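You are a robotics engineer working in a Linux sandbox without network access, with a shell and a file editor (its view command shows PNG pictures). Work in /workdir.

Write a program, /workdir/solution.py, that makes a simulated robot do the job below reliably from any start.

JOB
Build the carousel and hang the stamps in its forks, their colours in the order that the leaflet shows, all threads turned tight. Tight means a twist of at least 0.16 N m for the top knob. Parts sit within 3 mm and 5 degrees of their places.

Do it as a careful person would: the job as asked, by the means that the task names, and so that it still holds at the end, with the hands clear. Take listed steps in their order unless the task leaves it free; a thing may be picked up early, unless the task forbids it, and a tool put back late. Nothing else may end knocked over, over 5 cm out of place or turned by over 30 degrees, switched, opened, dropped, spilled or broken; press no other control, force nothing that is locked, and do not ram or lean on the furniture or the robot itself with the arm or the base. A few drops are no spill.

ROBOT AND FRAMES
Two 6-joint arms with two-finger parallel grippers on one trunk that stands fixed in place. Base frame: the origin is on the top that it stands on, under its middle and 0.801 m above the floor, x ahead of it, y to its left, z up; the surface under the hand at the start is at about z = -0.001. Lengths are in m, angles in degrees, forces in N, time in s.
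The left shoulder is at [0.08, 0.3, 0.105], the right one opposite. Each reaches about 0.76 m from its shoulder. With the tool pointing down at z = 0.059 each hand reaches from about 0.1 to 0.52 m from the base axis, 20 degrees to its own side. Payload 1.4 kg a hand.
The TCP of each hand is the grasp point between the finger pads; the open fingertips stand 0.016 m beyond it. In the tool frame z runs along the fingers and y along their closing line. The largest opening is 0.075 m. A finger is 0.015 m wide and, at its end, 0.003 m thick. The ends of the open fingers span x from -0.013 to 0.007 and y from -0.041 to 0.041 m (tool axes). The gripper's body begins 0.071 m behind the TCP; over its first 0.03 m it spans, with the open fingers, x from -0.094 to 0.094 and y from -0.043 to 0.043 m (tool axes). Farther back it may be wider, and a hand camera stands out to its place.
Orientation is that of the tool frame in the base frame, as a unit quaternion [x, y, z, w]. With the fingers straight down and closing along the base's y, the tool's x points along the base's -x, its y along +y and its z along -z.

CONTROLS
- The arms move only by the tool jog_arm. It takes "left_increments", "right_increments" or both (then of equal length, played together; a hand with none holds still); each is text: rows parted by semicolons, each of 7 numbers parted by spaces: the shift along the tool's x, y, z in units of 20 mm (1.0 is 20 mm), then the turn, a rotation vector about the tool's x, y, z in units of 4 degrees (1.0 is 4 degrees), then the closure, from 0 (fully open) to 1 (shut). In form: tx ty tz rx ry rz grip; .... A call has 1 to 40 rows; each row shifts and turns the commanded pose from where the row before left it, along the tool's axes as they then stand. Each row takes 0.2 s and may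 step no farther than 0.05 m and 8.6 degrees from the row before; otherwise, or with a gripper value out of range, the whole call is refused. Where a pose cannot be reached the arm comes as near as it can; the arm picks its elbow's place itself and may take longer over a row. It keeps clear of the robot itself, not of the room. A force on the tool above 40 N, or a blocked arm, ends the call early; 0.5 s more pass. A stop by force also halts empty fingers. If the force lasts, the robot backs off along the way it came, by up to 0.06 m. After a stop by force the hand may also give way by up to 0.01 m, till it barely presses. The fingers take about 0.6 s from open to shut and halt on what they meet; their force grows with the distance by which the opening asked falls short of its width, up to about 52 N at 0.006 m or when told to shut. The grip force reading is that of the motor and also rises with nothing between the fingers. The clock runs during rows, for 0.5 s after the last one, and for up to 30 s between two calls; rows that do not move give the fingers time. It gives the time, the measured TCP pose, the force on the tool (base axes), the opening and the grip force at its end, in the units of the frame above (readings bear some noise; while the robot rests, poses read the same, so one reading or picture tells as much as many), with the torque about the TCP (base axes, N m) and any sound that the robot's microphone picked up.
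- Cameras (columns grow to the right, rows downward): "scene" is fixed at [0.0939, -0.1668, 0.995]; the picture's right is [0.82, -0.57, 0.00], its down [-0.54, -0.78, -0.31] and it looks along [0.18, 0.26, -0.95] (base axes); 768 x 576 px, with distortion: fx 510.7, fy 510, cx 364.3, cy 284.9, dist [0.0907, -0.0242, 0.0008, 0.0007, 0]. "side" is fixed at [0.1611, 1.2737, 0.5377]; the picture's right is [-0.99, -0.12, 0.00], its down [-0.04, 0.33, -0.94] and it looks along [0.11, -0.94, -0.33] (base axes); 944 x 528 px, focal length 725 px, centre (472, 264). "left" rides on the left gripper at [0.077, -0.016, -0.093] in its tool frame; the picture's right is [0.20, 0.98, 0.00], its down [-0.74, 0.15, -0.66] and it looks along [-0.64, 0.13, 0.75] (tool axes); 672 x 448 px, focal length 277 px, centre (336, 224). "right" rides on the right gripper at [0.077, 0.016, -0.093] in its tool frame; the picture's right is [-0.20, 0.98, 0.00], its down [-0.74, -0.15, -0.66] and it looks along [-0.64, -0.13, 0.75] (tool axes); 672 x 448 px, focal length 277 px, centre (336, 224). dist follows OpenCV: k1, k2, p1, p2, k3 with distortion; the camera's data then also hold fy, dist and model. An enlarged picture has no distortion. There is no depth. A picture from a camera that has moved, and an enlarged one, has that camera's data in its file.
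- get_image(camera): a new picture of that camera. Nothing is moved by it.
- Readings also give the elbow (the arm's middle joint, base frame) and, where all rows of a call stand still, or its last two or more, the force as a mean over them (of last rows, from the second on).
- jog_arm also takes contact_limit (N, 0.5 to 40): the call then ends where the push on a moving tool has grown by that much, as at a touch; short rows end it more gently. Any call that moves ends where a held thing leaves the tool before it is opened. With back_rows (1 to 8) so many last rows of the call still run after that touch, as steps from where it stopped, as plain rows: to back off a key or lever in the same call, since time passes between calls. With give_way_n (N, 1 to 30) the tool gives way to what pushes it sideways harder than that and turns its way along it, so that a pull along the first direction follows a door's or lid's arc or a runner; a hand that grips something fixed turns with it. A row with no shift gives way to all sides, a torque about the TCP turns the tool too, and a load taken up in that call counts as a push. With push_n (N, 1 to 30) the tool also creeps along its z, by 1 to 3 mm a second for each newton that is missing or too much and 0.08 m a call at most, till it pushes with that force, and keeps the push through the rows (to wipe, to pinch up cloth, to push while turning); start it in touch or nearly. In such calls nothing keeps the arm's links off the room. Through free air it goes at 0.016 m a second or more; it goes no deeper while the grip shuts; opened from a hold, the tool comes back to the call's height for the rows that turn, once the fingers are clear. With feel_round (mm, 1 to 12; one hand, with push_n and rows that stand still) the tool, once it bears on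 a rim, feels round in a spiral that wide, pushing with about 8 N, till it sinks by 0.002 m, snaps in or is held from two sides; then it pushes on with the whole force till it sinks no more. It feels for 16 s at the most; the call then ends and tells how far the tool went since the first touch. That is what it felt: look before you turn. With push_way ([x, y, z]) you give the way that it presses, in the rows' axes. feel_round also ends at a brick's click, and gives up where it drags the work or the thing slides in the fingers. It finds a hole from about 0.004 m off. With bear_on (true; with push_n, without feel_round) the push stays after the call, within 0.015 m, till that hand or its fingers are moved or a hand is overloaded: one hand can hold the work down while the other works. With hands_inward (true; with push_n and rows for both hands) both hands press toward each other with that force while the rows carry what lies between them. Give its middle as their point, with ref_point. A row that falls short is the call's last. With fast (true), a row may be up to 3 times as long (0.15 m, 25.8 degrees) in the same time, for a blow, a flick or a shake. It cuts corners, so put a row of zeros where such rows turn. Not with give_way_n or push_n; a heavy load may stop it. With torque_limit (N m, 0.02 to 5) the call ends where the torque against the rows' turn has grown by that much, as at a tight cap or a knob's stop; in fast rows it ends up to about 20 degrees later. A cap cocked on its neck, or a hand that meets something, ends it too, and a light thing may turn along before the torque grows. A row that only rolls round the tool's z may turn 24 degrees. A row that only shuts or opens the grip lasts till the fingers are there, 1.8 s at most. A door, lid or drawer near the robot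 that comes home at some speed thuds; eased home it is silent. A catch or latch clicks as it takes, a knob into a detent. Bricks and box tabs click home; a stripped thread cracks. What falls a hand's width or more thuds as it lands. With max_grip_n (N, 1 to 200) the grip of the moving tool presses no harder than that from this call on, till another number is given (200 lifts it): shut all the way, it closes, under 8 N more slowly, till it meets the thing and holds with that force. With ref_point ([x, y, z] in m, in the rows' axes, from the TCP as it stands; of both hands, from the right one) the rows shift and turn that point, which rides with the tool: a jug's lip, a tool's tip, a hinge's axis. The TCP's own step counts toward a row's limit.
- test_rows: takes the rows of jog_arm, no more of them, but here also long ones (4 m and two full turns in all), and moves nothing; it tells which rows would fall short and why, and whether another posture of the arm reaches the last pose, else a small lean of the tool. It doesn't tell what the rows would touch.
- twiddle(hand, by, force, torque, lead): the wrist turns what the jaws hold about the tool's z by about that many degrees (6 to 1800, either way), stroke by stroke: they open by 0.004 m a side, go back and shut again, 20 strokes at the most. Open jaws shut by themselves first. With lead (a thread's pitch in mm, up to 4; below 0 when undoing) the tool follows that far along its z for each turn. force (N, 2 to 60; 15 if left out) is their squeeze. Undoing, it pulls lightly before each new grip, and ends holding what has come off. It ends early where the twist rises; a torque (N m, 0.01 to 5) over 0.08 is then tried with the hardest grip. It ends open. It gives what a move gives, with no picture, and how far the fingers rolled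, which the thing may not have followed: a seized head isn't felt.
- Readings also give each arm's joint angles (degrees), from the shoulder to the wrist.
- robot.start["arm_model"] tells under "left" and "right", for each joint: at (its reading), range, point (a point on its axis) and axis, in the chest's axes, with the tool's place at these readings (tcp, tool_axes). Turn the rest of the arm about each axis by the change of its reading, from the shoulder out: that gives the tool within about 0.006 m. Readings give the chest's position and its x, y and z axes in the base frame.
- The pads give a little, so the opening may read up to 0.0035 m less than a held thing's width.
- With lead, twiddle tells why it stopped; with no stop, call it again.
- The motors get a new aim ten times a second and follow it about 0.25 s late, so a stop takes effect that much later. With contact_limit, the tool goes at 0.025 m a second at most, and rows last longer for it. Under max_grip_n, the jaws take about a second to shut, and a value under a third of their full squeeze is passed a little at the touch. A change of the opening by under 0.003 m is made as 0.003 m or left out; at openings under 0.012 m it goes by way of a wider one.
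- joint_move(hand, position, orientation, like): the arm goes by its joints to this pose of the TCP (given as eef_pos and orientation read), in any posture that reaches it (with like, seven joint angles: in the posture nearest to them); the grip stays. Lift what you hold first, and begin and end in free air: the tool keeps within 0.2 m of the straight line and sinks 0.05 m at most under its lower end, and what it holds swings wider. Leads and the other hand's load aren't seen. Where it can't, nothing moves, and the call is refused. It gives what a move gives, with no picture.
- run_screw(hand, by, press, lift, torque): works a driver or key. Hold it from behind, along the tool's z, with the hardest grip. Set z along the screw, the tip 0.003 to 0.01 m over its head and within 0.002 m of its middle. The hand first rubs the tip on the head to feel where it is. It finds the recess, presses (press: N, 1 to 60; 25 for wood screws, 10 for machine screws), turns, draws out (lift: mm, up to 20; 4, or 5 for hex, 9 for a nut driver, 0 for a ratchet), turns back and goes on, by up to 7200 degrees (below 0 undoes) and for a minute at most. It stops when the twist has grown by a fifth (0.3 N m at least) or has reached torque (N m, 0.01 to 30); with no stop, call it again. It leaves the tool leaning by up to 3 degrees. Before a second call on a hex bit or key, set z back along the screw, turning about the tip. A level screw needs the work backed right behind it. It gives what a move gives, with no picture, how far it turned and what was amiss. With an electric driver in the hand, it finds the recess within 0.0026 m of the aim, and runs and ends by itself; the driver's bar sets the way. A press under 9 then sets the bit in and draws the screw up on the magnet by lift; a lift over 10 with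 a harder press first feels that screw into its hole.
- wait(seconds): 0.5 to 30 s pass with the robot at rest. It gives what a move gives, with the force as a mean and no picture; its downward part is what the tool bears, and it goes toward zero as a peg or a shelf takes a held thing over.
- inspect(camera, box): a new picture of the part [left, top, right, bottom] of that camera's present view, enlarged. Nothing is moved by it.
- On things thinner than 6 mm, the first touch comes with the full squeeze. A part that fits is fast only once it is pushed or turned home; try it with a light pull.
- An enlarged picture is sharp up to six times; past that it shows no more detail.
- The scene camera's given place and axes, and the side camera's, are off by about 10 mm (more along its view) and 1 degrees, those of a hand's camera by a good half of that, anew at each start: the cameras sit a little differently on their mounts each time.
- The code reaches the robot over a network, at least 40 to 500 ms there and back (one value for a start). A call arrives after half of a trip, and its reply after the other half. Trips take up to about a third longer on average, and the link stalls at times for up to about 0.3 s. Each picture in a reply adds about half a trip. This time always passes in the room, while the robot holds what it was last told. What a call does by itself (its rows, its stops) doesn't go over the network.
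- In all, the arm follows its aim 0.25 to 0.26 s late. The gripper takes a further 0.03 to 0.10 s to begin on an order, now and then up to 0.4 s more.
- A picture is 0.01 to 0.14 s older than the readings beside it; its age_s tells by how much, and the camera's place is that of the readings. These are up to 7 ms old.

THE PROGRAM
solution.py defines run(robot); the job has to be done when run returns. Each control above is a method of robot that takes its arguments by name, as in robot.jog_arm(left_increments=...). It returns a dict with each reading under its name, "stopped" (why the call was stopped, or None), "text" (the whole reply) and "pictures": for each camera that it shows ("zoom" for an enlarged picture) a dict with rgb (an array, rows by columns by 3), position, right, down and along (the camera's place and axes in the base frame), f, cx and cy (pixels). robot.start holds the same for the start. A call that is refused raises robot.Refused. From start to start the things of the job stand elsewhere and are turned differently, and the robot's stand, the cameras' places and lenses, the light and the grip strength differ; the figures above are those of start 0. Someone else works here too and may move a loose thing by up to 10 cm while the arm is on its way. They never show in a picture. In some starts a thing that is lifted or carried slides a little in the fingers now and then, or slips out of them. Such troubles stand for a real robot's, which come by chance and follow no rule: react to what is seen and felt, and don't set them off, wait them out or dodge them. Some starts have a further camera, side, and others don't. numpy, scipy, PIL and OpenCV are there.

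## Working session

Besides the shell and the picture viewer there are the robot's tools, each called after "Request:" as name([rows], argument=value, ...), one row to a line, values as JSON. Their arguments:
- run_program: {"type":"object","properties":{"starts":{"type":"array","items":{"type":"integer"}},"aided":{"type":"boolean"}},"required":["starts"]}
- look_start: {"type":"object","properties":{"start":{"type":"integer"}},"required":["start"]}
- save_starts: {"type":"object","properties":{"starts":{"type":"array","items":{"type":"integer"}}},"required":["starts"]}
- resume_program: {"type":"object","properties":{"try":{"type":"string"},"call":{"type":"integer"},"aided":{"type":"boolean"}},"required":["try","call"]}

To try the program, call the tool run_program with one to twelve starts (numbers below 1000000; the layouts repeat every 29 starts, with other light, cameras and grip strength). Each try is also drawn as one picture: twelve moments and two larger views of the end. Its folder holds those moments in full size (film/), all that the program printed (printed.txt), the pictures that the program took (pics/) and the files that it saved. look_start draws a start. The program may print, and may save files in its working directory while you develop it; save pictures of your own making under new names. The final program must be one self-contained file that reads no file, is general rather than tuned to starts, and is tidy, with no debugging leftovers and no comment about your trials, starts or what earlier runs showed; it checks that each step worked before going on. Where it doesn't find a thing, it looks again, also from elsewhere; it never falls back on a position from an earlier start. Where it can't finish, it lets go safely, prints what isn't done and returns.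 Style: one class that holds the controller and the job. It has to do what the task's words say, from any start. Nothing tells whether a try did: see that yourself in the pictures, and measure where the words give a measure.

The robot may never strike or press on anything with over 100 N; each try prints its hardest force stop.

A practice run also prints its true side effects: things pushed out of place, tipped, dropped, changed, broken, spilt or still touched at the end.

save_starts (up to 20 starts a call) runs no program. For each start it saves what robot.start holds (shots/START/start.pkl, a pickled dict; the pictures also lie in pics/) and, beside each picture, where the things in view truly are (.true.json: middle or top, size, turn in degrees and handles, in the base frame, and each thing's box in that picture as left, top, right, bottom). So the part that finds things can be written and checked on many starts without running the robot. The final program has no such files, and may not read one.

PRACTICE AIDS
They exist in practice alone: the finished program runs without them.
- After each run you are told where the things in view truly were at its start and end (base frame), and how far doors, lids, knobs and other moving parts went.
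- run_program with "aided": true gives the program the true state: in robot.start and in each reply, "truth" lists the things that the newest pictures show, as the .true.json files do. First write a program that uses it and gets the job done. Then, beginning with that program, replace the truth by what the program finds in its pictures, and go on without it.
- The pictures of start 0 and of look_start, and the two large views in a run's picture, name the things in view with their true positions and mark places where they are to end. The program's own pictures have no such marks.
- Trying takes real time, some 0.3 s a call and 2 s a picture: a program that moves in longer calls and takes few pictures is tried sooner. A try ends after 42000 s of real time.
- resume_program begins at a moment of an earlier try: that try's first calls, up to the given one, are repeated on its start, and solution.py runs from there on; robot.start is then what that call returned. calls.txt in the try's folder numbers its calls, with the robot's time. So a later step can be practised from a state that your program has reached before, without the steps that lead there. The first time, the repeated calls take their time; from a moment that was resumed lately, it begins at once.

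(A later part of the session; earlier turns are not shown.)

```bash
cd /workdir && cat src/20_vision.py src/22_search.py
```

```text
# ------------------------------------------------------------------- pictures

def picture_pose(picture):
    pose = shift(picture["position"])
    axes = np.column_stack([picture["right"], picture["down"], picture["along"]])
    pose[:3, :3] = Rotation.from_matrix(axes).as_matrix()
    return pose


def view_of(picture, pose):
    """A picture together with the camera's pose that is believed to be true."""
    return Record(rgb=picture["rgb"], f=picture["f"], pose=pose, eye=pose[:3, 3],
                  centre=np.array([picture["cx"], picture["cy"]]),
                  size=np.array(picture["rgb"].shape[1::-1]))


def project(view, points):
    local = (points - view.eye) @ view.pose[:3, :3]
    return view.centre + view.f * local[..., :2] / np.maximum(local[..., 2:], 1e-4)


def rays_of(view, pixels):
    flat = (np.asarray(pixels) - view.centre) / view.f
    return unit(np.concatenate([flat, np.ones_like(flat[..., :1])], -1)) @ view.pose[:3, :3].T


def on_level(view, pixels, height):
    """Where the pixels' rays meet a level plane."""
    rays = rays_of(view, pixels)
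    return view.eye + rays * (height - view.eye[2]) / np.minimum(rays[..., 2:], -1e-3)


def in_frame(view, pixels, border=3):
    return ((pixels > border) & (pixels < view.size - border)).all(-1)


def sample(image, pixels):
    """The image's values at a grid of pixel places."""
    return cv2.remap(image, (pixels - 0.5).astype(np.float32), None, cv2.INTER_LINEAR)


def edge_contrast(tensor, angle):
    """The contrast of edges whose normal lies within some 20 degrees of the angle (radians)."""
    along = tensor[0] * np.float32(np.cos(2 * angle)) + tensor[1] * np.float32(np.sin(2 * angle))
    return np.sqrt(np.maximum(along - 0.7 * tensor[2], 0) / 0.3)


def edge_weight(contrast):
    return contrast ** 2 / (contrast ** 2 + FAINT_EDGE ** 2)


def find_edges(view, distance):
    """Add to the view its colour gradients, and coarse maps of the edges of each direction."""
    logs = cv2.GaussianBlur(np.log(view.rgb.astype(np.float32) + 25), (0, 0), 0.9)
    gx, gy = (cv2.Scharr(logs, -1, *order, scale=1 / 32) for order in ((1, 0), (0, 1)))
    tensor = [term @ np.ones(3, np.float32)
              for term in (gx * gx - gy * gy, 2 * gx * gy, gx * gx + gy * gy)]
    cell = int(np.clip(round(0.6 * MM * view.f / distance), 2, 6))
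    kernel = np.ones((2 * cell - 1,) * 2, np.uint8)
    maps = [cv2.dilate(edge_contrast(tensor, angle), kernel)[::cell, ::cell]
            for angle in np.arange(DIRECTIONS) * np.pi / DIRECTIONS]
    view.coarse = np.array([np.pad(cv2.GaussianBlur(edge_weight(part), (0, 0), 1), 1)
                            for part in maps])
    view.tensor, view.cell = np.dstack(tensor), cell
    return view


def outline(view, kind, pose, screens=(), count=240, above=-1):
    """Evenly spaced points of a body's visible edges, with their pixels and normals there."""
    if kind == "tube" and is_lying(pose):
        kind = "sheen"
    shape, eye = shape_of(kind), apply(inv(pose), view.eye)
    sight = eye - shape.edges[:, 0]
    facing = np.einsum("nij,nj->ni", shape.edges[:, 2:], sight) > 0
    drawn = (facing[:, 0] != facing[:, 1]) | (facing[:, 0] & shape.sharp)
    edges = shape.edges[drawn & (shape.edges[:, 0, 2] > above)]
    points = apply(pose, edges[:, 0])
    pixels = project(view, points)
    runs = project(view, apply(pose, edges[:, 0] + edges[:, 1])) - pixels
    seen = np.flatnonzero(in_frame(view, pixels))
    if len(seen):
        seen = seen[spread_over(norm(runs[seen], axis=1), count)]
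    for body, margin in [((kind, pose), -0.12 * MM)] + [(body, 0.8 * MM) for body in screens]:
        seen = seen[~hidden(points[seen], view.eye, *body, margin)]
    return points[seen], pixels[seen], unit(runs[seen, ::-1] * (1, -1))


def best_shift(view, pixels, normals, reach):
    """The shift, of reach pixels at most, that lays an outline best on the edges, and its score."""
    steps = np.arange(-int(reach / view.cell), int(reach / view.cell) + 1)
    way = np.round(np.arctan2(normals[:, 1], normals[:, 0]) * DIRECTIONS / np.pi).astype(int)
    cells = np.round((pixels - 0.5) / view.cell).astype(int) + 1
    rows = np.clip(cells[:, 1, None] + steps, 0, view.coarse.shape[1] - 1)
    columns = np.clip(cells[:, 0, None] + steps, 0, view.coarse.shape[2] - 1)
    scores = view.coarse[way[:, None, None] % DIRECTIONS, rows[:, :, None], columns[:, None]].mean(0)
    scores *= 1 - 0.1 * (steps[:, None] ** 2 + steps ** 2) / (steps[-1] + 1) ** 2
    row, column = np.unravel_index(scores.argmax(), scores.shape)
    return view.cell * steps[[column, row]], scores.max()


def nearest_edges(view, pixels, normals, tolerance):
    """How far along each normal the likeliest edge lies, and how clear it is."""
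    steps = np.arange(-int(2.5 * tolerance) - 2, int(2.5 * tolerance) + 3)
    tensor = sample(view.tensor, pixels[:, None] + normals[:, None] * steps[:, None])
    contrast = edge_contrast(np.moveaxis(tensor, 2, 0), np.arctan2(normals[:, 1:], normals[:, :1]))
    before, here, after = contrast[:, :-2], contrast[:, 1:-1], contrast[:, 2:]
    peaks = here * ((here > before) & (here >= after))
    merit = edge_weight(peaks) * peaks ** 0.3 * np.exp(-0.5 * (steps[1:-1] / tolerance) ** 2)
    best = np.arange(len(pixels)), merit.argmax(1)
    fraction = (after - before)[best] / (2 * (2 * here - before - after)[best] + 1e-9)
    return steps[1:-1][best[1]] + np.clip(fraction, -0.5, 0.5), edge_weight(peaks[best])


def rough_match(view, kind, pose, screens, reach, above=-1):
    """The pose shifted across the line of sight onto the picture's edges, after its score."""
    points, pixels, normals = outline(view, kind, pose, screens, 130, above)
    if len(points) < 12:
        return 0, pose
    metres = (points.mean(0) - view.eye) @ view.pose[:3, 2] / view.f
    moved, score = best_shift(view, pixels, normals, reach / metres)
    return score, shift(view.pose[:3, :2] @ moved * metres) @ pose


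def fine_match(view, kind, pose, screens, doubt, pivot, above=-1):
    """Fit a body's pose to the edges.

    The pose may change by about the six values of doubt, turning about the body's point pivot.
    The result holds the pose, the share of the outline that was found, and the weight (inverse
    covariance) of what the picture tells about the pose at the pivot.
    """
    first = frame = pose @ shift(pivot)
    prior = np.diag(1 / np.square(doubt))
    for width in (1.5, 1.2, 0.8, 0.6, 0.4, 0.3, 0.3):
        points, pixels, normals = outline(view, kind, pose, screens, 300, above)
        if len(points) < 25:
            return Record(pose=pose, score=0, weight=np.zeros((6, 6)))
        local = (points - view.eye) @ view.pose[:3, :3]
        scale = view.f / local[:, 2].mean()
        tolerance = max(width * MM * scale, 3 * width)
        gaps, clear = nearest_edges(view, pixels, normals, tolerance)
        pull = np.c_[normals, -(normals * local[:, :2]).sum(1) / local[:, 2]]
        pull = (pull * view.f / local[:, 2:]) @ view.pose[:3, :3].T
        slopes = np.c_[pull, np.radians(np.cross(points - frame[:3, 3], pull))]
        trust = clear / (1 + (gaps / tolerance) ** 2) ** 2
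        weight = slopes.T @ (slopes * trust[:, None]) * 60 / len(points) / tolerance ** 2
        wish = slopes.T @ (trust * gaps) * 60 / len(points) / tolerance ** 2
        frame = nudge(frame, np.linalg.solve(weight + prior, wish + prior @ offset(frame, first)))
        pose = frame @ shift(-pivot)
    score = np.mean(clear * np.exp(-0.5 * (gaps / tolerance) ** 2))
    girth = np.sqrt(np.mean(((pixels - pixels.mean(0)) * normals).sum(1) ** 2)) / scale
    deeper = np.r_[(points.mean(0) - view.eye) * EDGE_DOUBT / max(girth, MM), 0, 0, 0]
    weight = weight - np.outer(weight @ deeper, weight @ deeper) / (1 + deeper @ weight @ deeper)
    return Record(pose=pose, score=score, weight=weight)


def shaken(view, kind, match, screens, doubt, pivot):
    """The best of a match and of those fitted anew from small shifts in its unsure directions."""
    rng = np.random.default_rng(0)
    for _ in range(12):
        step = rng.multivariate_normal(np.zeros(6), inv(match.weight / 40 + np.diag(1 / np.square(doubt))))
        guess = nudge(match.pose @ shift(pivot), step) @ shift(-pivot)
        match = max(match, fine_match(view, kind, guess, screens, doubt, pivot), key=lambda one: one.score)
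    return match


def best_match(view, kind, poses, screens, doubt, pivot):
    """The best match that is reached from the first of the poses or from near one of them."""
    guesses = sorted((rough_match(view, kind, pose, screens, 0.011) for pose in poses), key=lambda pair: -pair[0])
    match = max((fine_match(view, kind, guess, screens, doubt, pivot)
                 for guess in poses[:1] + [guess for _, guess in guesses[:3]]), key=lambda one: one.score)
    return shaken(view, kind, match, screens, doubt, pivot) if kind in FORKS else match


# ------------------------------------------------------------- finding things

def tones_of(rgb):
    return np.log(np.asarray(rgb, np.float32) + 12)


def balanced_tones(view):
    """The view's colours, with the light's strength and cast judged from the wooden top."""
    pixels = view.rgb[::8, ::8].reshape(-1, 3)
    red, green, blue = tones_of(pixels).T
    wooden = (np.abs(red - green - 0.17) < 0.11) & (np.abs(green - blue - 0.3) < 0.13)
    gain = WOOD / np.median(pixels[wooden], 0) if wooden.sum() > 100 else 1
    return tones_of(cv2.GaussianBlur(view.rgb, (0, 0), 0.8) * gain)


def studied(view):
    view.tones = balanced_tones(view)
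    return find_edges(view, view.distance)


def colour_distance(tones, paint):
    """How unlike a paint the tones are: a squared distance in units of the usual spread."""
    wanted = tones_of(PAINTS[paint])
    grey, chroma = unit(np.ones(3)), wanted - wanted.mean()
    axes = np.array([grey / 0.7, unit(chroma) / (0.08 + 0.2 * norm(chroma)),
                     np.cross(grey, unit(chroma)) / (0.06 + 0.08 * norm(chroma))], np.float32)
    return np.square((tones - wanted) @ axes.T) @ np.ones(3, np.float32)


def spots(view, paint, radius, count):
    """The clearest round patches of a paint, as strength and pixel."""
    step = max(1, int(radius * view.f / view.distance / 3))
    size = radius * view.f / view.distance / step
    like = np.exp(-0.5 * colour_distance(view.tones[::step, ::step], paint))
    blob = cv2.GaussianBlur(like, (0, 0), 0.55 * size) - cv2.GaussianBlur(like, (0, 0), 1.3 * size)
    kernel = np.ones((2 * int(size) + 1,) * 2, np.uint8)
    rows, columns = np.nonzero((blob >= cv2.dilate(blob, kernel)) & (blob > 0.04))
    pixels = np.c_[columns, rows] * step + 0.5
    places = on_level(view, pixels, 0.03)
    near = norm(places - view.aim, axis=1) < 1.2 * view.radius
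    order = np.argsort(-blob[rows, columns][near])[:count]
    return list(zip(blob[rows, columns][near][order], pixels[near][order]))


@lru_cache(maxsize=None)
def resting_poses(kind, fallen):
    """The poses in which a thing can stand, or lie, on a level top."""
    poses = []
    for axis, angle in KINDS[kind].falls if fallen else [(X, 0)]:
        pose = turn(axis, angle)
        cloud = apply(pose, shape_of(kind).cloud)
        period = 360 if angle % 180 else KINDS[kind].period or 1
        step = min(12, np.degrees(10 * MM / np.ptp(cloud[:, :2], axis=0).max()))
        poses += [shift(-cloud[:, 2].min() * UP) @ turn(UP, yaw) @ pose
                  for yaw in np.arange(0, period, step)]
    return poses


def set_down(kind, pose):
    """The pose shifted till the thing touches the level z = 0, with its middle over the origin."""
    shape = shape_of(kind)
    return shift(-np.r_[apply(pose, shape.middle)[:2], apply(pose, shape.cloud)[:, 2].min()]) @ pose


def nearest_rest(kind, pose):
    """The pose into which a thing settles when it is set down."""
    ups = [apply(pose @ turn(UP, yaw), turn(axis, angle)[2, :3]) - pose[:3, 3]
           for axis, angle in [(X, 0)] + KINDS[kind].falls for yaw in range(0, 360, KINDS[kind].period or 2)]
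    up = max(ups, key=lambda way: way[2])
    return set_down(kind, turn(np.cross(up, UP), np.degrees(np.arccos(min(up[2], 1)))) @ pose)


def has_its_paint(view, thing, pose, screens=()):
    """Whether the picture shows the thing's colour where the pose puts it; None if that is hidden."""
    skin = shape_of(thing.kind).skin[::3]
    points = apply(pose, skin[:, 0])
    front = points = points[(skin[:, 1] @ pose[:3, :3].T * unit(view.eye - points)).sum(1) > 0.4]
    for body, margin in [((thing.kind, pose), -0.12 * MM)] + [(body, MM) for body in screens]:
        points = points[~hidden(points, view.eye, *body, margin)]
    pixels = project(view, points)
    pixels = pixels[in_frame(view, pixels)]
    if len(pixels) < 4 + 0.3 * len(front):
        return None
    if thing.kind in FORKS or (thing.paint == "steel" and not is_lying(pose)):
        return True
    tone = np.median(sample(view.tones, pixels[None])[0], 0)
    rivals = STAMP_PAINTS if "stamp" in thing.kind else [thing.paint]
    least = min(colour_distance(tone, paint) for paint in rivals)
    return bool(colour_distance(tone, thing.paint) <= min(least, 12))


def search(views, thing, fallen, allowed):
    """The matches for a loose thing in the views, at places that the test allows."""
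    kind, shape, leads, found = KINDS[thing.kind], shape_of(thing.kind), [], []
    marks = [(thing.paint, kind.radius)] + [("bore", 0.004)] * (thing.kind == "tube" and not fallen)
    for paint, radius in marks:
        seen = [(strength, view, pixel) for view in views
                for strength, pixel in spots(view, paint, radius, 15)
                if allowed(on_level(view, pixel, 0.015 if fallen else kind.spot))]
        count = (6 if fallen or kind.period else 50) * (3 if paint in GREYS else 1)
        leads += sorted(seen, key=lambda lead: -lead[0])[:count]
    for _, view, pixel in leads:
        guesses = []
        for rest in resting_poses(thing.kind, fallen):
            spot = apply(rest, kind.spot * UP)
            guess = shift(on_level(view, pixel, spot[2] + BOARD / 2) - spot) @ rest
            if in_frame(view, project(view, apply(guess, shape.cloud[::9]))).mean() > 0.97:
                guesses.append(rough_match(view, thing.kind, guess, (), 0.008 + kind.radius / 2))
        for score, guess in sorted(guesses, key=lambda pair: -pair[0])[:2]:
            if score > 0.45:
                match = fine_match(view, thing.kind, guess, (), RESTING, shape.middle)
                match.view = view
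                if allowed(apply(match.pose, kind.spot * UP)) and has_its_paint(view, thing, match.pose):
                    found.append(match)
    return found


# -------------------------------------------------------------------- leaflet

def sheet_frame(points):
    """The leaning sheet among the points: x to its right, y up it, z towards the reader."""
    points = points[(np.abs(points - (0.6, 0, 0.28)) < (0.35, 0.7, 0.17)).all(1)]
    rng, members = np.random.default_rng(0), points[:0]
    for _ in range(400 if len(points) > 30 else 0):
        a, b, c = rng.choice(points, 3, replace=False)
        normal = unit(np.cross(b - a, c - a))
        near = points[np.abs((points - a) @ normal) < 4 * MM]
        if 0.25 < abs(normal[2]) < 0.75 and len(near) > len(members):
            members = near
    if len(members) < 30:
        return None
    frame = shift(np.percentile(members, (3, 97), axis=0).mean(0))
    normal = np.linalg.svd(members - members.mean(0), full_matrices=False)[2][2]
    normal *= np.sign(normal[2])
    right = unit(np.cross(UP, normal))
    frame[:3, :3] = np.c_[right, np.cross(normal, right), normal]
    return shift(normal * (normal @ (members.mean(0) - frame[:3, 3]))) @ frame


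def flattened(view, frame, half, step):
    """The tones of a square of the sheet, row 0 lowest, with the paper's colour evened out."""
    ticks = np.arange(-half, half, step)
    grid = np.dstack([*np.meshgrid(ticks, ticks), np.zeros((len(ticks),) * 2)])
    pixels = project(view, apply(frame, grid))
    rgb, shown = sample(view.rgb, pixels).astype(float), in_frame(view, pixels)
    rgb[~shown] = paper = np.percentile(rgb[shown], 75, axis=0) if shown.any() else PAPER
    return tones_of(rgb * PAPER / paper)


def dark_drawings(view, frame):
    """The frames of the sheet's darkest drawings; the view from above is among them."""
    tones = flattened(view, frame, 0.24, 2 * MM)
    dark = np.exp(-0.25 * colour_distance(tones, "bottle green"))
    blob = cv2.GaussianBlur(dark, (0, 0), 7) - cv2.GaussianBlur(dark, (0, 0), 16)
    rows, columns = np.nonzero((blob >= cv2.dilate(blob, np.ones((25, 25)))) & (blob > 0.02))
    order = np.argsort(-blob[rows, columns])[:5]
    return [frame @ shift((2 * MM * columns[k] - 0.24, 2 * MM * rows[k] - 0.24, 0)) for k in order]


def read_plan(view, frame):
    """Each wheel's colours, anticlockwise, if the drawing there is the view from above."""
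    tones = flattened(view, frame, 0.065, 0.5 * MM)
    distances = np.array([colour_distance(tones, paint) for paint in STAMP_PAINTS])
    bright = [paint not in ("black", "white") for paint in STAMP_PAINTS]
    heads = np.max([cv2.GaussianBlur(np.exp(-0.3 * one), (0, 0), 5) for one in distances[bright]], 0)
    middle, reach, best = len(heads) // 2, 26, (0, None)
    for scale in np.arange(0.3, 0.56, 0.01) / (0.5 * MM):
        rings, sums = [], []
        for name, count in FORKS.items():
            angles = np.radians(np.arange(0, 360, 2).reshape(count, -1).T)
            ring = np.round(scale * FORK_RADIUS[name] * np.dstack([np.sin(angles), np.cos(angles)]))
            rings.append(ring.astype(int) + middle - reach)
            sums.append(np.array([sum(heads[r:r + 2 * reach, c:c + 2 * reach] for r, c in places)
                                  for places in rings[-1]]))
        total = sum(part.max(0) for part in sums)
        at = np.unravel_index(total.argmax(), total.shape)
        if total[at] > best[0]:
            best = total[at], np.vstack([ring[part[:, at[0], at[1]].argmax()] + at
                                         for ring, part in zip(rings, sums)])
    if best[1] is None:
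        return None
    costs = np.array([np.median(distances[:, r - 4:r + 5, c - 4:c + 5], (1, 2)) for r, c in best[1]])
    places, paints = linear_sum_assignment(costs)
    if costs[places, paints].max() > 9:
        return None
    names = iter(np.array(list(STAMP_PAINTS))[paints].tolist())
    return {name: [next(names) for _ in range(count)] for name, count in FORKS.items()}


# ------------------------------------------------------------------ obstacles

def planes_of(corners, pose):
    return np.unique(ConvexHull(apply(pose, corners * MM)).equations.round(6), axis=0)


def robot_fixtures():
    """The arms' base plates and the camera's mast."""
    mast = np.vstack([lathe((30, 0), sides=8), lathe((30, 700), sides=8) - 300 * X])
    return ([planes_of(block((-38, 38), (-102, 102), (-105, -84)), shift(arm_base(hand)))
             for hand in SIDE]
            + [planes_of(part, np.eye(4)) for part in (mast, lathe((55, 0), (50, 70), sides=12))])


def desk_fixtures(drawing):
    """The leaflet on its riser, the machines beside it and the shelf, from the drawing's frame."""
    edge = apply(drawing, (0.125 - drawing[2, 3]) / drawing[2, 1] * Y)
    pose = shift(edge * (1, 1, 0)) @ turn(UP, bearing(-drawing[:3, 2]))
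    sheet = np.array([(x, y, z) for x, z in ((0, 125), (175, 430), (250, 125)) for y in (-120, 310)])
    parts = [sheet, block((-20, 250), (-125, 315), (0, 130)), block((5, 400), (-900, -125), (0, 110)),
             block((-10, 400), (315, 900), (0, 45)), block((160, 400), (-900, 900), (0, 500)),
             block((-30, 400), (-900, 900), (500, 800))]
    return [planes_of(part, pose) for part in parts]


def distance_to(fixtures, points):
    return np.min([(points @ planes[:, :3].T + planes[:, 3]).max(-1) for planes in fixtures], 0)


def row_of_balls(start, end, radius, count):
    return np.c_[np.linspace(start, end, count), np.full(count, radius)]


@lru_cache(maxsize=64)
def gripper_balls(hand, opening):
    """Balls, as rows of centre and radius, that cover the gripper and its camera."""
    rows = [row_of_balls((0.087, -0.018 * SIDE[hand], -0.104), 0 * X, 0.019, 1),
            row_of_balls((0, 0, -0.125), (0.075, -0.016 * SIDE[hand], -0.108), 0.009, 6),
            row_of_balls((-0.044, 0, -0.105), (-0.044, 0, -0.185), 0.032, 4)]
    for y in (-0.034, -0.012, 0.012, 0.034):
        rows.append(row_of_balls((-0.08, y, -0.077), (-0.006, y, -0.077), 0.018, 5))
    for side in (1, -1):
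        cloud = shape_of(side).cloud + side * opening / 2 * Y
        near = cloud[:, 2] > -0.02
        points = np.vstack([thinned(cloud[near], 6 * MM), thinned(cloud[~near], 15 * MM),
                            cloud[ConvexHull(cloud).vertices]])
        rows.append(np.c_[points, np.full(len(points), -FINGER_LEEWAY)])
    return np.vstack(rows)


def moved_balls(pose, balls):
    return np.c_[apply(pose, balls[:, :3]), balls[:, 3]]


def link_balls(frames):
    """Balls that cover an arm: those of its base and upper arm, and those of the rest."""
    places = frames[:, :3, 3]
    near = [row_of_balls(places[0] - 0.07 * UP, places[1], 0.05, 3),
            row_of_balls(places[1], places[2], 0.042, 8)]
    bend = apply(frames[2], -0.06 * X)
    far = [row_of_balls(bend, places[3], 0.04, 8), row_of_balls(places[3], places[4], 0.038, 3),
           moved_balls(frames[4], row_of_balls(-0.04 * X, -0.072 * X, 0.036, 2))]
    return np.vstack(near), np.vstack(far)
```

```bash
cd /workdir && cat src/25_calib.py src/30_motion.py
```

```text
# ---------------------------------------------------------------- calibration

def features(view):
    """The rays, in the camera's frame, and the descriptors of a view's keypoints."""
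    sift = cv2.SIFT_create(1200, contrastThreshold=0.012, enable_precise_upscale=True)
    keys, described = sift.detectAndCompute(cv2.cvtColor(view.rgb, cv2.COLOR_RGB2GRAY), None)
    if len(keys) < 2:
        return np.tile(UP, (2, 1)), np.zeros((2, 128), np.float32)
    rays = rays_of(view, np.array([key.pt for key in keys]) + 0.5) @ view.pose[:3, :3]
    return rays, np.sqrt(described / described.sum(1, keepdims=True))


def tie_points(views):
    """Keypoints that two views share, as rows of both views' numbers and both rays."""
    found, rows = [features(view) for view in views], []
    for i, j in combinations(range(len(views)), 2):
        if norm(views[i].eye - views[j].eye) < 0.03:
            continue
        likeness = found[i][1] @ found[j][1].T
        best = np.arange(len(likeness)), likeness.argmax(1)
        first, likeness[best] = likeness[best], -1
        pairs = np.c_[found[i][0], found[j][0][best[1]]]
        on_gripper = norm(pairs[:, :3] - pairs[:, 3:], axis=1) < 0.015
        pairs = pairs[(1 - first < 0.6 * (1 - likeness.max(1))) & ~on_gripper]
        if len(pairs) < 12:
            continue
        _, agree = cv2.findEssentialMat(pairs[:, :2] / pairs[:, 2:3], pairs[:, 3:5] / pairs[:, 5:],
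                                        np.eye(3), cv2.USAC_FAST, 0.99, 0.003, 300)
        if agree is not None and agree.sum() >= 12:
            kept = np.random.default_rng(0).permutation(pairs[agree.ravel() > 0])[:60]
            rows += [(i, j, *pair) for pair in kept]
    return np.array(rows).reshape(-1, 8)


def stand_of(hand, errors):
    """The move that takes an arm's base from where it is told to be to where it is."""
    return nudge(shift(arm_base(hand)), errors) @ shift(-arm_base(hand))


def camera_model(view, errors):
    """A camera's true pose for the given errors, and how it changes with them.

    A fixed camera has the six errors of its mount. A hand's camera has six more each
    for the arm's joints, for the arm's base and for the joints' play in this view.
    """
    if view.camera not in SIDE:
        return nudge(view.told, errors), np.eye(6)
    mount, joints, base, play = errors.reshape(4, 6)
    frames, axes = arm_frames(view.camera, view.joints + joints + play)
    pose = frames[-1] @ nudge(view.mount, mount)
    by_mount = np.kron(np.eye(2), frames[-1, :3, :3])
    by_joint = np.c_[np.radians(np.cross(axes, pose[:3, 3] - frames[:6, :3, 3])), axes].T
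    by_base = leverage(pose[:3, 3] - arm_base(view.camera))
    return stand_of(view.camera, base) @ pose, np.c_[by_mount, by_joint, by_base, by_joint]


def adjust(views, tips):
    """Find the errors of the mounts and joints that make the views agree.

    tips holds, for each hand, where its camera sees the point between the fingertips.
    The views are set right. The result is each camera's errors and the points that were seen.
    """
    ties = tie_points(views)
    i, j = ties[:, :2].astype(int).T
    block_of = {"scene": np.arange(6), "left": np.arange(6, 24), "right": np.arange(24, 42)}
    doubt = np.r_[SCENE_DOUBT, HAND_DOUBT, HAND_DOUBT, np.tile(JOINT_PLAY, len(views))]
    focal = np.array([min(view.f, 800) for view in views])
    errors = np.zeros(len(doubt))
    for tolerance in (30, 20, 10, 5, 2.5, 1.5, 1, 0.7, 0.5, 0.4, 0.4, 0.4):
        poses, slopes = np.zeros((len(views), 4, 4)), np.zeros((len(views), 6, len(errors)))
        for k, view in enumerate(views):
            own = np.r_[block_of[view.camera], 42 + 6 * k + np.arange(6 * (view.camera in SIDE))]
            poses[k], slopes[k][:, own] = camera_model(view, errors[own])
            view.pose, view.eye = poses[k], poses[k, :3, 3]
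        a = np.einsum("nij,nj->ni", poses[i, :3, :3], ties[:, 2:5])
        b = np.einsum("nij,nj->ni", poses[j, :3, :3], ties[:, 5:])
        base = poses[j, :3, 3] - poses[i, :3, 3]
        across_a, across_b, across = np.cross(b, base), np.cross(base, a), np.cross(a, b)
        scale = tolerance * np.hypot(norm(across_a, axis=1) / focal[i],
                                     norm(across_b, axis=1) / focal[j])
        misses = (across * base).sum(1) / scale
        sideways = across - unit(base) * (across * unit(base)).sum(1, keepdims=True)
        by_pose = np.zeros((len(ties), len(views), 6))
        by_pose[np.arange(len(ties)), i] = np.c_[-sideways, np.radians(np.cross(a, across_a))]
        by_pose[np.arange(len(ties)), j] = np.c_[sideways, np.radians(np.cross(b, across_b))]
        trust = 1 / (1 + misses ** 2)
        rows = [by_pose.reshape(len(ties), 6 * len(views)) @ slopes.reshape(-1, len(errors))
                * (trust / scale)[:, None], np.diag(1 / doubt)]
        wants = [-misses * trust, -errors / doubt]
        for hand, (mount, seen) in tips.items():
            mount = nudge(mount, errors[block_of[hand][:6]])
            row = np.zeros((3, len(errors)))
            row[:, block_of[hand][:6]] = leverage(mount[:3, :3] @ seen)[:3]
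            rows.append(row / (0.3 * MM))
            wants.append((FINGERTIPS - apply(mount, seen)) / (0.3 * MM))
        rows, wants = np.vstack(rows), np.concatenate(wants)
        errors = errors + np.linalg.solve(rows.T @ rows, rows.T @ wants)
    depth = -(across_a * across).sum(1) / (across ** 2).sum(1)
    sure = (np.abs(misses) < 1.5) & (norm(across, axis=1) > 0.3) & (depth > 0)
    points = (poses[i, :3, 3] + a * depth[:, None])[sure]
    return {camera: errors[own] for camera, own in block_of.items()}, points


def levelling(foot, views):
    """The move that stands the foot, as all the views show it, upright at z = 0."""
    middle = shape_of("foot").middle
    for view in views:
        find_edges(view, norm(view.eye - foot[:3, 3]))
    for reach, doubt in ((0.04, [0.015] * 3 + [2, 2, 0.1]), (0.005, [0.004] * 3 + [1, 1, 0.1])):
        matches = [fine_match(view, "foot", rough_match(view, "foot", foot, (), reach)[1], (), doubt,
                              middle) for view in views]
        frame, step = foot @ shift(middle), np.zeros(6)
        steps = [(offset(frame, match.pose @ shift(middle)), blurred(match.weight, VIEW_DOUBT))
                 for match in matches if match.score > 0.4]
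        for spread in (1e4, 100, 30, 10):
            trusted = [(seen, weight / (1 + (seen - step) @ weight @ (seen - step) / spread))
                       for seen, weight in steps]
            step = np.linalg.solve(sum(weight for _, weight in trusted) + np.diag(np.square(doubt) ** -1),
                                   sum((weight @ seen for seen, weight in trusted), np.zeros(6)))
        foot = nudge(frame, step) @ shift(-middle)
    return shift(-foot[2, 3] * UP) @ upright(foot) @ inv(foot)


def blurred(weight, doubt):
    """The weight of a measurement to which a further error of that size is added."""
    return weight @ inv(np.eye(6) + np.diag(np.square(doubt)) @ weight)


class CarouselBuilder:
    """The controller and the job. A step that goes wrong raises RuntimeError and is tried anew."""

    def __init__(self, robot):
        self.robot, self.reply = robot, robot.start
        self.arms = {}
        for hand in SIDE:
            mount = inv(self.told_pose(hand)) @ picture_pose(robot.start["pictures"][hand])
            self.arms[hand] = Record(aim=self.joints(hand), opening=FULL_OPENING,
                                     offsets=np.zeros(6), stand=np.eye(4), told_mount=mount,
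                                     mount=mount, way_out=[], errand=parked(hand), setbacks=[])
        self.scene_error = np.eye(4)
        self.fixtures, self.floor, self.caution = robot_fixtures(), 0.09, 0.045
        self.things, self.unseen, self.unchecked, self.order, self.tight = [], [], [], {}, False
        self.foot = self.new_thing("foot", "bottle green")

    def new_thing(self, kind, paint):
        name = f"{paint} stamp" if "stamp" in kind else kind
        thing = Record(number=len(self.things), name=name, kind=kind, paint=paint, pose=None,
                       holder=None, fork=None, doubtful=False, rounds=0, moves=0, misses=[])
        self.things.append(thing)
        return thing

    # ------------------------------------------------------------- the arms' state

    def told_pose(self, hand):
        pose = shift(self.reply[hand + "_eef_pos"])
        pose[:3, :3] = Rotation.from_quat(self.reply[hand + "_orientation"]).as_matrix()
        return pose

    def joints(self, hand):
        return arm_joints(hand, self.told_pose(hand))

    def frames(self, hand, joints):
        return self.arms[hand].stand @ arm_frames(hand, joints + self.arms[hand].offsets)[0]

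    def tool(self, hand):
        return self.frames(hand, self.joints(hand))[-1]

    def joints_for(self, hand, tool):
        return arm_joints(hand, inv(self.arms[hand].stand) @ tool) - self.arms[hand].offsets

    def width(self, hand):
        return self.reply[hand + "_width"]

    def load(self, hand):
        return next((thing for thing in self.things if thing.holder == hand), None)

    # ----------------------------------------------------------- the things' state

    def frame_of(self, holder):
        """The pose of what holds a thing: a hand, another thing or, with None, the work top."""
        if holder is None:
            return np.eye(4)
        return self.tool(holder) if isinstance(holder, str) else self.pose_of(holder)

    def pose_of(self, thing):
        return self.frame_of(thing.holder) @ thing.pose

    def put(self, thing, holder, pose):
        """Note where a thing is and what holds it."""
        thing.holder, thing.pose = holder, inv(self.frame_of(holder)) @ pose

    def known(self):
        return [thing for thing in self.things if thing.pose is not None]

    def part(self, kind):
        return next(thing for thing in self.things if thing.kind == kind)

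    def held_by(self, holder):
        return [thing for thing in self.things if thing.holder == holder]

    def fitted(self):
        return [thing for thing in self.things if isinstance(thing.holder, Record)]

    def loose(self):
        return [thing for thing in self.held_by(None) if thing is not self.foot]

    @contextmanager
    def supposing(self, thing, holder, pose):
        """Take a thing to be elsewhere for a moment."""
        before = thing.holder, thing.pose
        self.put(thing, holder, pose)
        yield
        thing.holder, thing.pose = before

    # ------------------------------------------------------------------ clearance

    def obstacles(self, hand, without=(), working=False):
        """What a hand has to keep clear of.

        At work the other arm makes way, and the fingers may go down to the top.
        """
        clouds = [apply(self.pose_of(thing), shape_of(thing.kind).cloud) for thing in self.known()
                  if thing.holder != hand and thing not in without]
        frames = self.frames(OTHER[hand], parked(OTHER[hand]) if working else self.joints(OTHER[hand]))
        near, far = link_balls(frames)
        gripper = moved_balls(frames[-1], gripper_balls(OTHER[hand], self.arms[OTHER[hand]].opening))
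        balls = np.vstack([near, far, gripper[gripper[:, 3] > 0], gripper[gripper[:, 3] < 0][::12]])
        return Record(tree=cKDTree(np.vstack(clouds + [-UP])), balls=balls,
                      floors=(BOARD, -1) if working else (self.floor, self.floor))

    def clearance(self, hand, joints, obstacles, opening=None, load=None):
        """The least gap between an arm in a posture, with its load, and anything else."""
        frames = self.frames(hand, joints)
        if opening is None:
            opening = GRIPS[load.kind].width if load else self.arms[hand].opening
        balls = gripper_balls(hand, opening)
        if load:
            points = apply(load.pose, shape_of(load.kind).cloud[::7])
            balls = np.vstack([balls, np.c_[points, np.zeros(len(points))]])
        near, far = link_balls(frames)
        balls = np.vstack([far, moved_balls(frames[-1], balls)])
        centres, radii = balls[:, :3], balls[:, 3]
        own = (cdist(centres, near[:, :3]) - near[:, 3]).min(1) + 0.004
        own[:len(far)] = 1
        others = np.min([obstacles.tree.query(centres, eps=0.1, distance_upper_bound=0.06 + self.caution)[0],
                         (cdist(centres, obstacles.balls[:, :3]) - obstacles.balls[:, 3]).min(1) - 0.01,
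                         distance_to(self.fixtures, centres)], 0)
        height = centres[:, 2] - np.where(radii > 0, *obstacles.floors)
        return (np.min([own, others - self.caution, height], 0) - radii).min()

    def route(self, hand, goal, margin=MARGIN):
        """Postures that lead clear of everything to the goal, or None."""
        load, obstacles = self.load(hand), self.obstacles(hand)
        nodes = [self.joints(hand), goal]
        ends = [(end, self.clearance(hand, end, obstacles, load=load)) for end in nodes]
        for end in nodes[:2]:
            tool = self.frames(hand, end)[-1]
            back = -heading(bearing(-tool[:3, 0]))
            for away, up in ((0, 0.04), (0, 0.1), (0.05, 0.05), (0.1, 0.03), (0.1, 0.12), (0, 0.18)):
                nodes.append(self.joints_for(hand, shift(away * back + up * UP) @ tool))
        for outward, shape in product(-np.linspace(nodes[0][0], goal[0], 3), WAYPOINTS):
            nodes.append(posture(hand, outward, *shape))
        nodes = nodes[:2] + [np.clip(node, *(JOINT_RANGE + (4, -4)).T) for node in nodes[2:]]

        @lru_cache(maxsize=None)
        def free(i, j):
            share, length = 0, travel(nodes[i], nodes[j]) + 1e-6
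            while share < 1:
                joints = nodes[i] + share * (nodes[j] - nodes[i])
                needed = min([margin] + [gap - 1.5 * MM + margin * travel(end, joints) / 0.075
                                         for end, gap in ends])
                spare = self.clearance(hand, joints, obstacles, load=load) - needed
                if spare < 0:
                    return False
                share += np.clip(0.7 * spare, 0.008, 0.03) / length
            return True

        lengths = np.array([[travel(a, b) + 0.03 for b in nodes] for a in nodes])
        while True:
            way, before = [1], dijkstra(lengths, indices=0, return_predecessors=True)[1]
            if before[1] < 0:
                return None
            while way[0]:
                way.insert(0, before[way[0]])
            legs, postures = list(zip(way, way[1:])), [nodes[k] for k in way[1:]]
            passed = next((k for k, leg in enumerate(legs) if not free(*leg)), len(legs))
            if passed == len(legs):
                passed = self.permitted(hand, postures)
            if passed == len(legs):
                return postures
            lengths[legs[passed]] = lengths[legs[passed][::-1]] = np.inf

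    def test(self, hand, postures):
        """What the robot has to say against going through the postures."""
        arm = self.arms[hand]
        steps = steps_through(hand, [arm.aim, *postures])
        return self.robot.test_rows(**increments(hand, steps, arm.opening))["text"]

    def permitted(self, hand, postures):
        """How many of the postures an arm gets to, as the robot keeps clear of itself."""
        count, starts = 40 // len(postures), [self.arms[hand].aim] + postures
        aims = np.vstack([np.linspace(a, b, count + 1)[1:] for a, b in zip(starts, postures)])
        short = re.search(r"fall short: row (\d+)", self.test(hand, aims))
        return (int(short[1]) - 1) // count if short else len(postures)

    def reaches(self, hand, joints):
        """Whether the robot lets an arm stand in a posture, which it is asked where that is near it."""
        place = self.frames(hand, joints)[-1, :3, 3]
        return place[0] > 0.23 or "no clear posture" not in self.test(hand, [joints])

    def dislike(self, hand, joints):
        """The cost of postures near those in which something has gone wrong."""
        return sum((3 * np.exp(-(travel(joints, other) / 0.07) ** 2) for other in self.arms[hand].setbacks),
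                   np.zeros(joints.shape[:-1]))

    # --------------------------------------------------------------------- motion

    def play(self, hand, postures, stride=0.035):
        """Move through the postures, by about stride a row. Tell whether the move was completed."""
        arm, steps, completed = self.arms[hand], [], True
        for goal in postures:
            count = max(travel(arm.aim, goal) / stride, 1)
            while True:
                leg = steps_through(hand, np.linspace(arm.aim, goal, round(count) + 1))
                if norm(leg[:, :3], axis=1).max() < 0.048 and norm(leg[:, 3:], axis=1).max() < 8.3:
                    break
                count = 1.15 * count + 1
            steps, arm.aim = [*steps, *leg], goal
        while steps and completed:
            self.reply = self.robot.jog_arm(**increments(hand, steps[:40], arm.opening))
            steps, completed = steps[40:], not (self.reply["stopped"] or "out of reach" in self.reply["text"])
        if not completed:
            arm.aim = self.joints(hand)
        thing = self.load(hand)
        if thing and not self.holds(hand, thing):
            self.release(hand)
            raise RuntimeError(f"the {thing.name} slipped out of the fingers")
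        return completed

    def back_out(self, hand):
        """Leave a narrow place by the way that was noted on going in."""
        arm = self.arms[hand]
        while arm.way_out:
            self.glide(hand, arm.way_out.pop(0), 0.006)

    def go(self, hand, goal, opening=IDLE_OPENING):
        """Travel through free air to a posture, with the fingers so far open if they are empty."""
        arm = self.arms[hand]
        self.back_out(hand)
        arm.errand = goal
        if not self.load(hand) and opening != arm.opening:
            if opening < arm.opening:
                self.set_opening(hand, opening)
            arm.opening = opening
        elif travel(arm.aim, goal) < 0.01:
            return
        postures = self.route(hand, goal) or self.route(hand, goal, MARGIN / 3)
        if postures is None:
            raise RuntimeError(f"the {hand} arm has no free way")
        if not self.play(hand, postures):
            raise RuntimeError(f"the {hand} arm was stopped on its way")
        self.settle(hand, 0.7)

    def rest(self, hand, outward=PARKING[0]):
        """Swing an arm out of the way, but not beyond the work top if it holds something."""
        self.go(hand, parked(hand, outward / 2 if self.load(hand) else outward))

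    def park(self, outward=PARKING[0]):
        for hand in SIDE:
            self.rest(hand, outward)

    def glide(self, hand, goal, stride=0.008):
        """Move the tool straight to a pose. Tell whether the move was completed."""
        arm = self.arms[hand]
        start = self.frames(hand, arm.aim)[-1]
        step = offset(start, goal)
        count = int(max(norm(step[:3]) / stride, norm(step[3:]) / 5)) + 1
        postures = [self.joints_for(hand, nudge(start, step * (k + 1) / count)) for k in range(count)]
        if min(map(joint_margin, postures)) < -1:
            raise RuntimeError(f"the {hand} arm cannot reach")
        return self.play(hand, postures)

    def steer(self, hand, goal, stride=0.008, slack=1):
        """Glide to a pose till the soft joints come to rest there. Tell whether they did."""
        for _ in range(4):
            if not self.glide(hand, goal, stride):
                return False
            self.settle(hand, 0.45)
            miss = offset(self.tool(hand), goal)
            if norm(miss / (MM, MM, 1.6 * MM, 1, 1, 1)) < slack:
                break
        return norm(miss[:3]) < 3 * MM

    def settle(self, hand, share):
        """Learn from where the joints have come to rest what they are truly aiming at."""
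        arm = self.arms[hand]
        arm.aim = arm.aim + share * (self.joints(hand) - arm.aim)

    def set_opening(self, hand, opening):
        arm = self.arms[hand]
        arm.opening = opening
        self.play(hand, [arm.aim])

    def holds(self, hand, thing):
        return -0.007 < self.width(hand) - GRIPS[thing.kind].width < 0.009

    def release(self, hand):
        """Open the fingers a little, and leave the load where it is."""
        thing = self.load(hand)
        if thing:
            self.put(thing, None, self.pose_of(thing))
            self.arms[hand].way_out = []
            self.set_opening(hand, max(GRIPS[thing.kind].width, self.width(hand)) + RELEASE)
```

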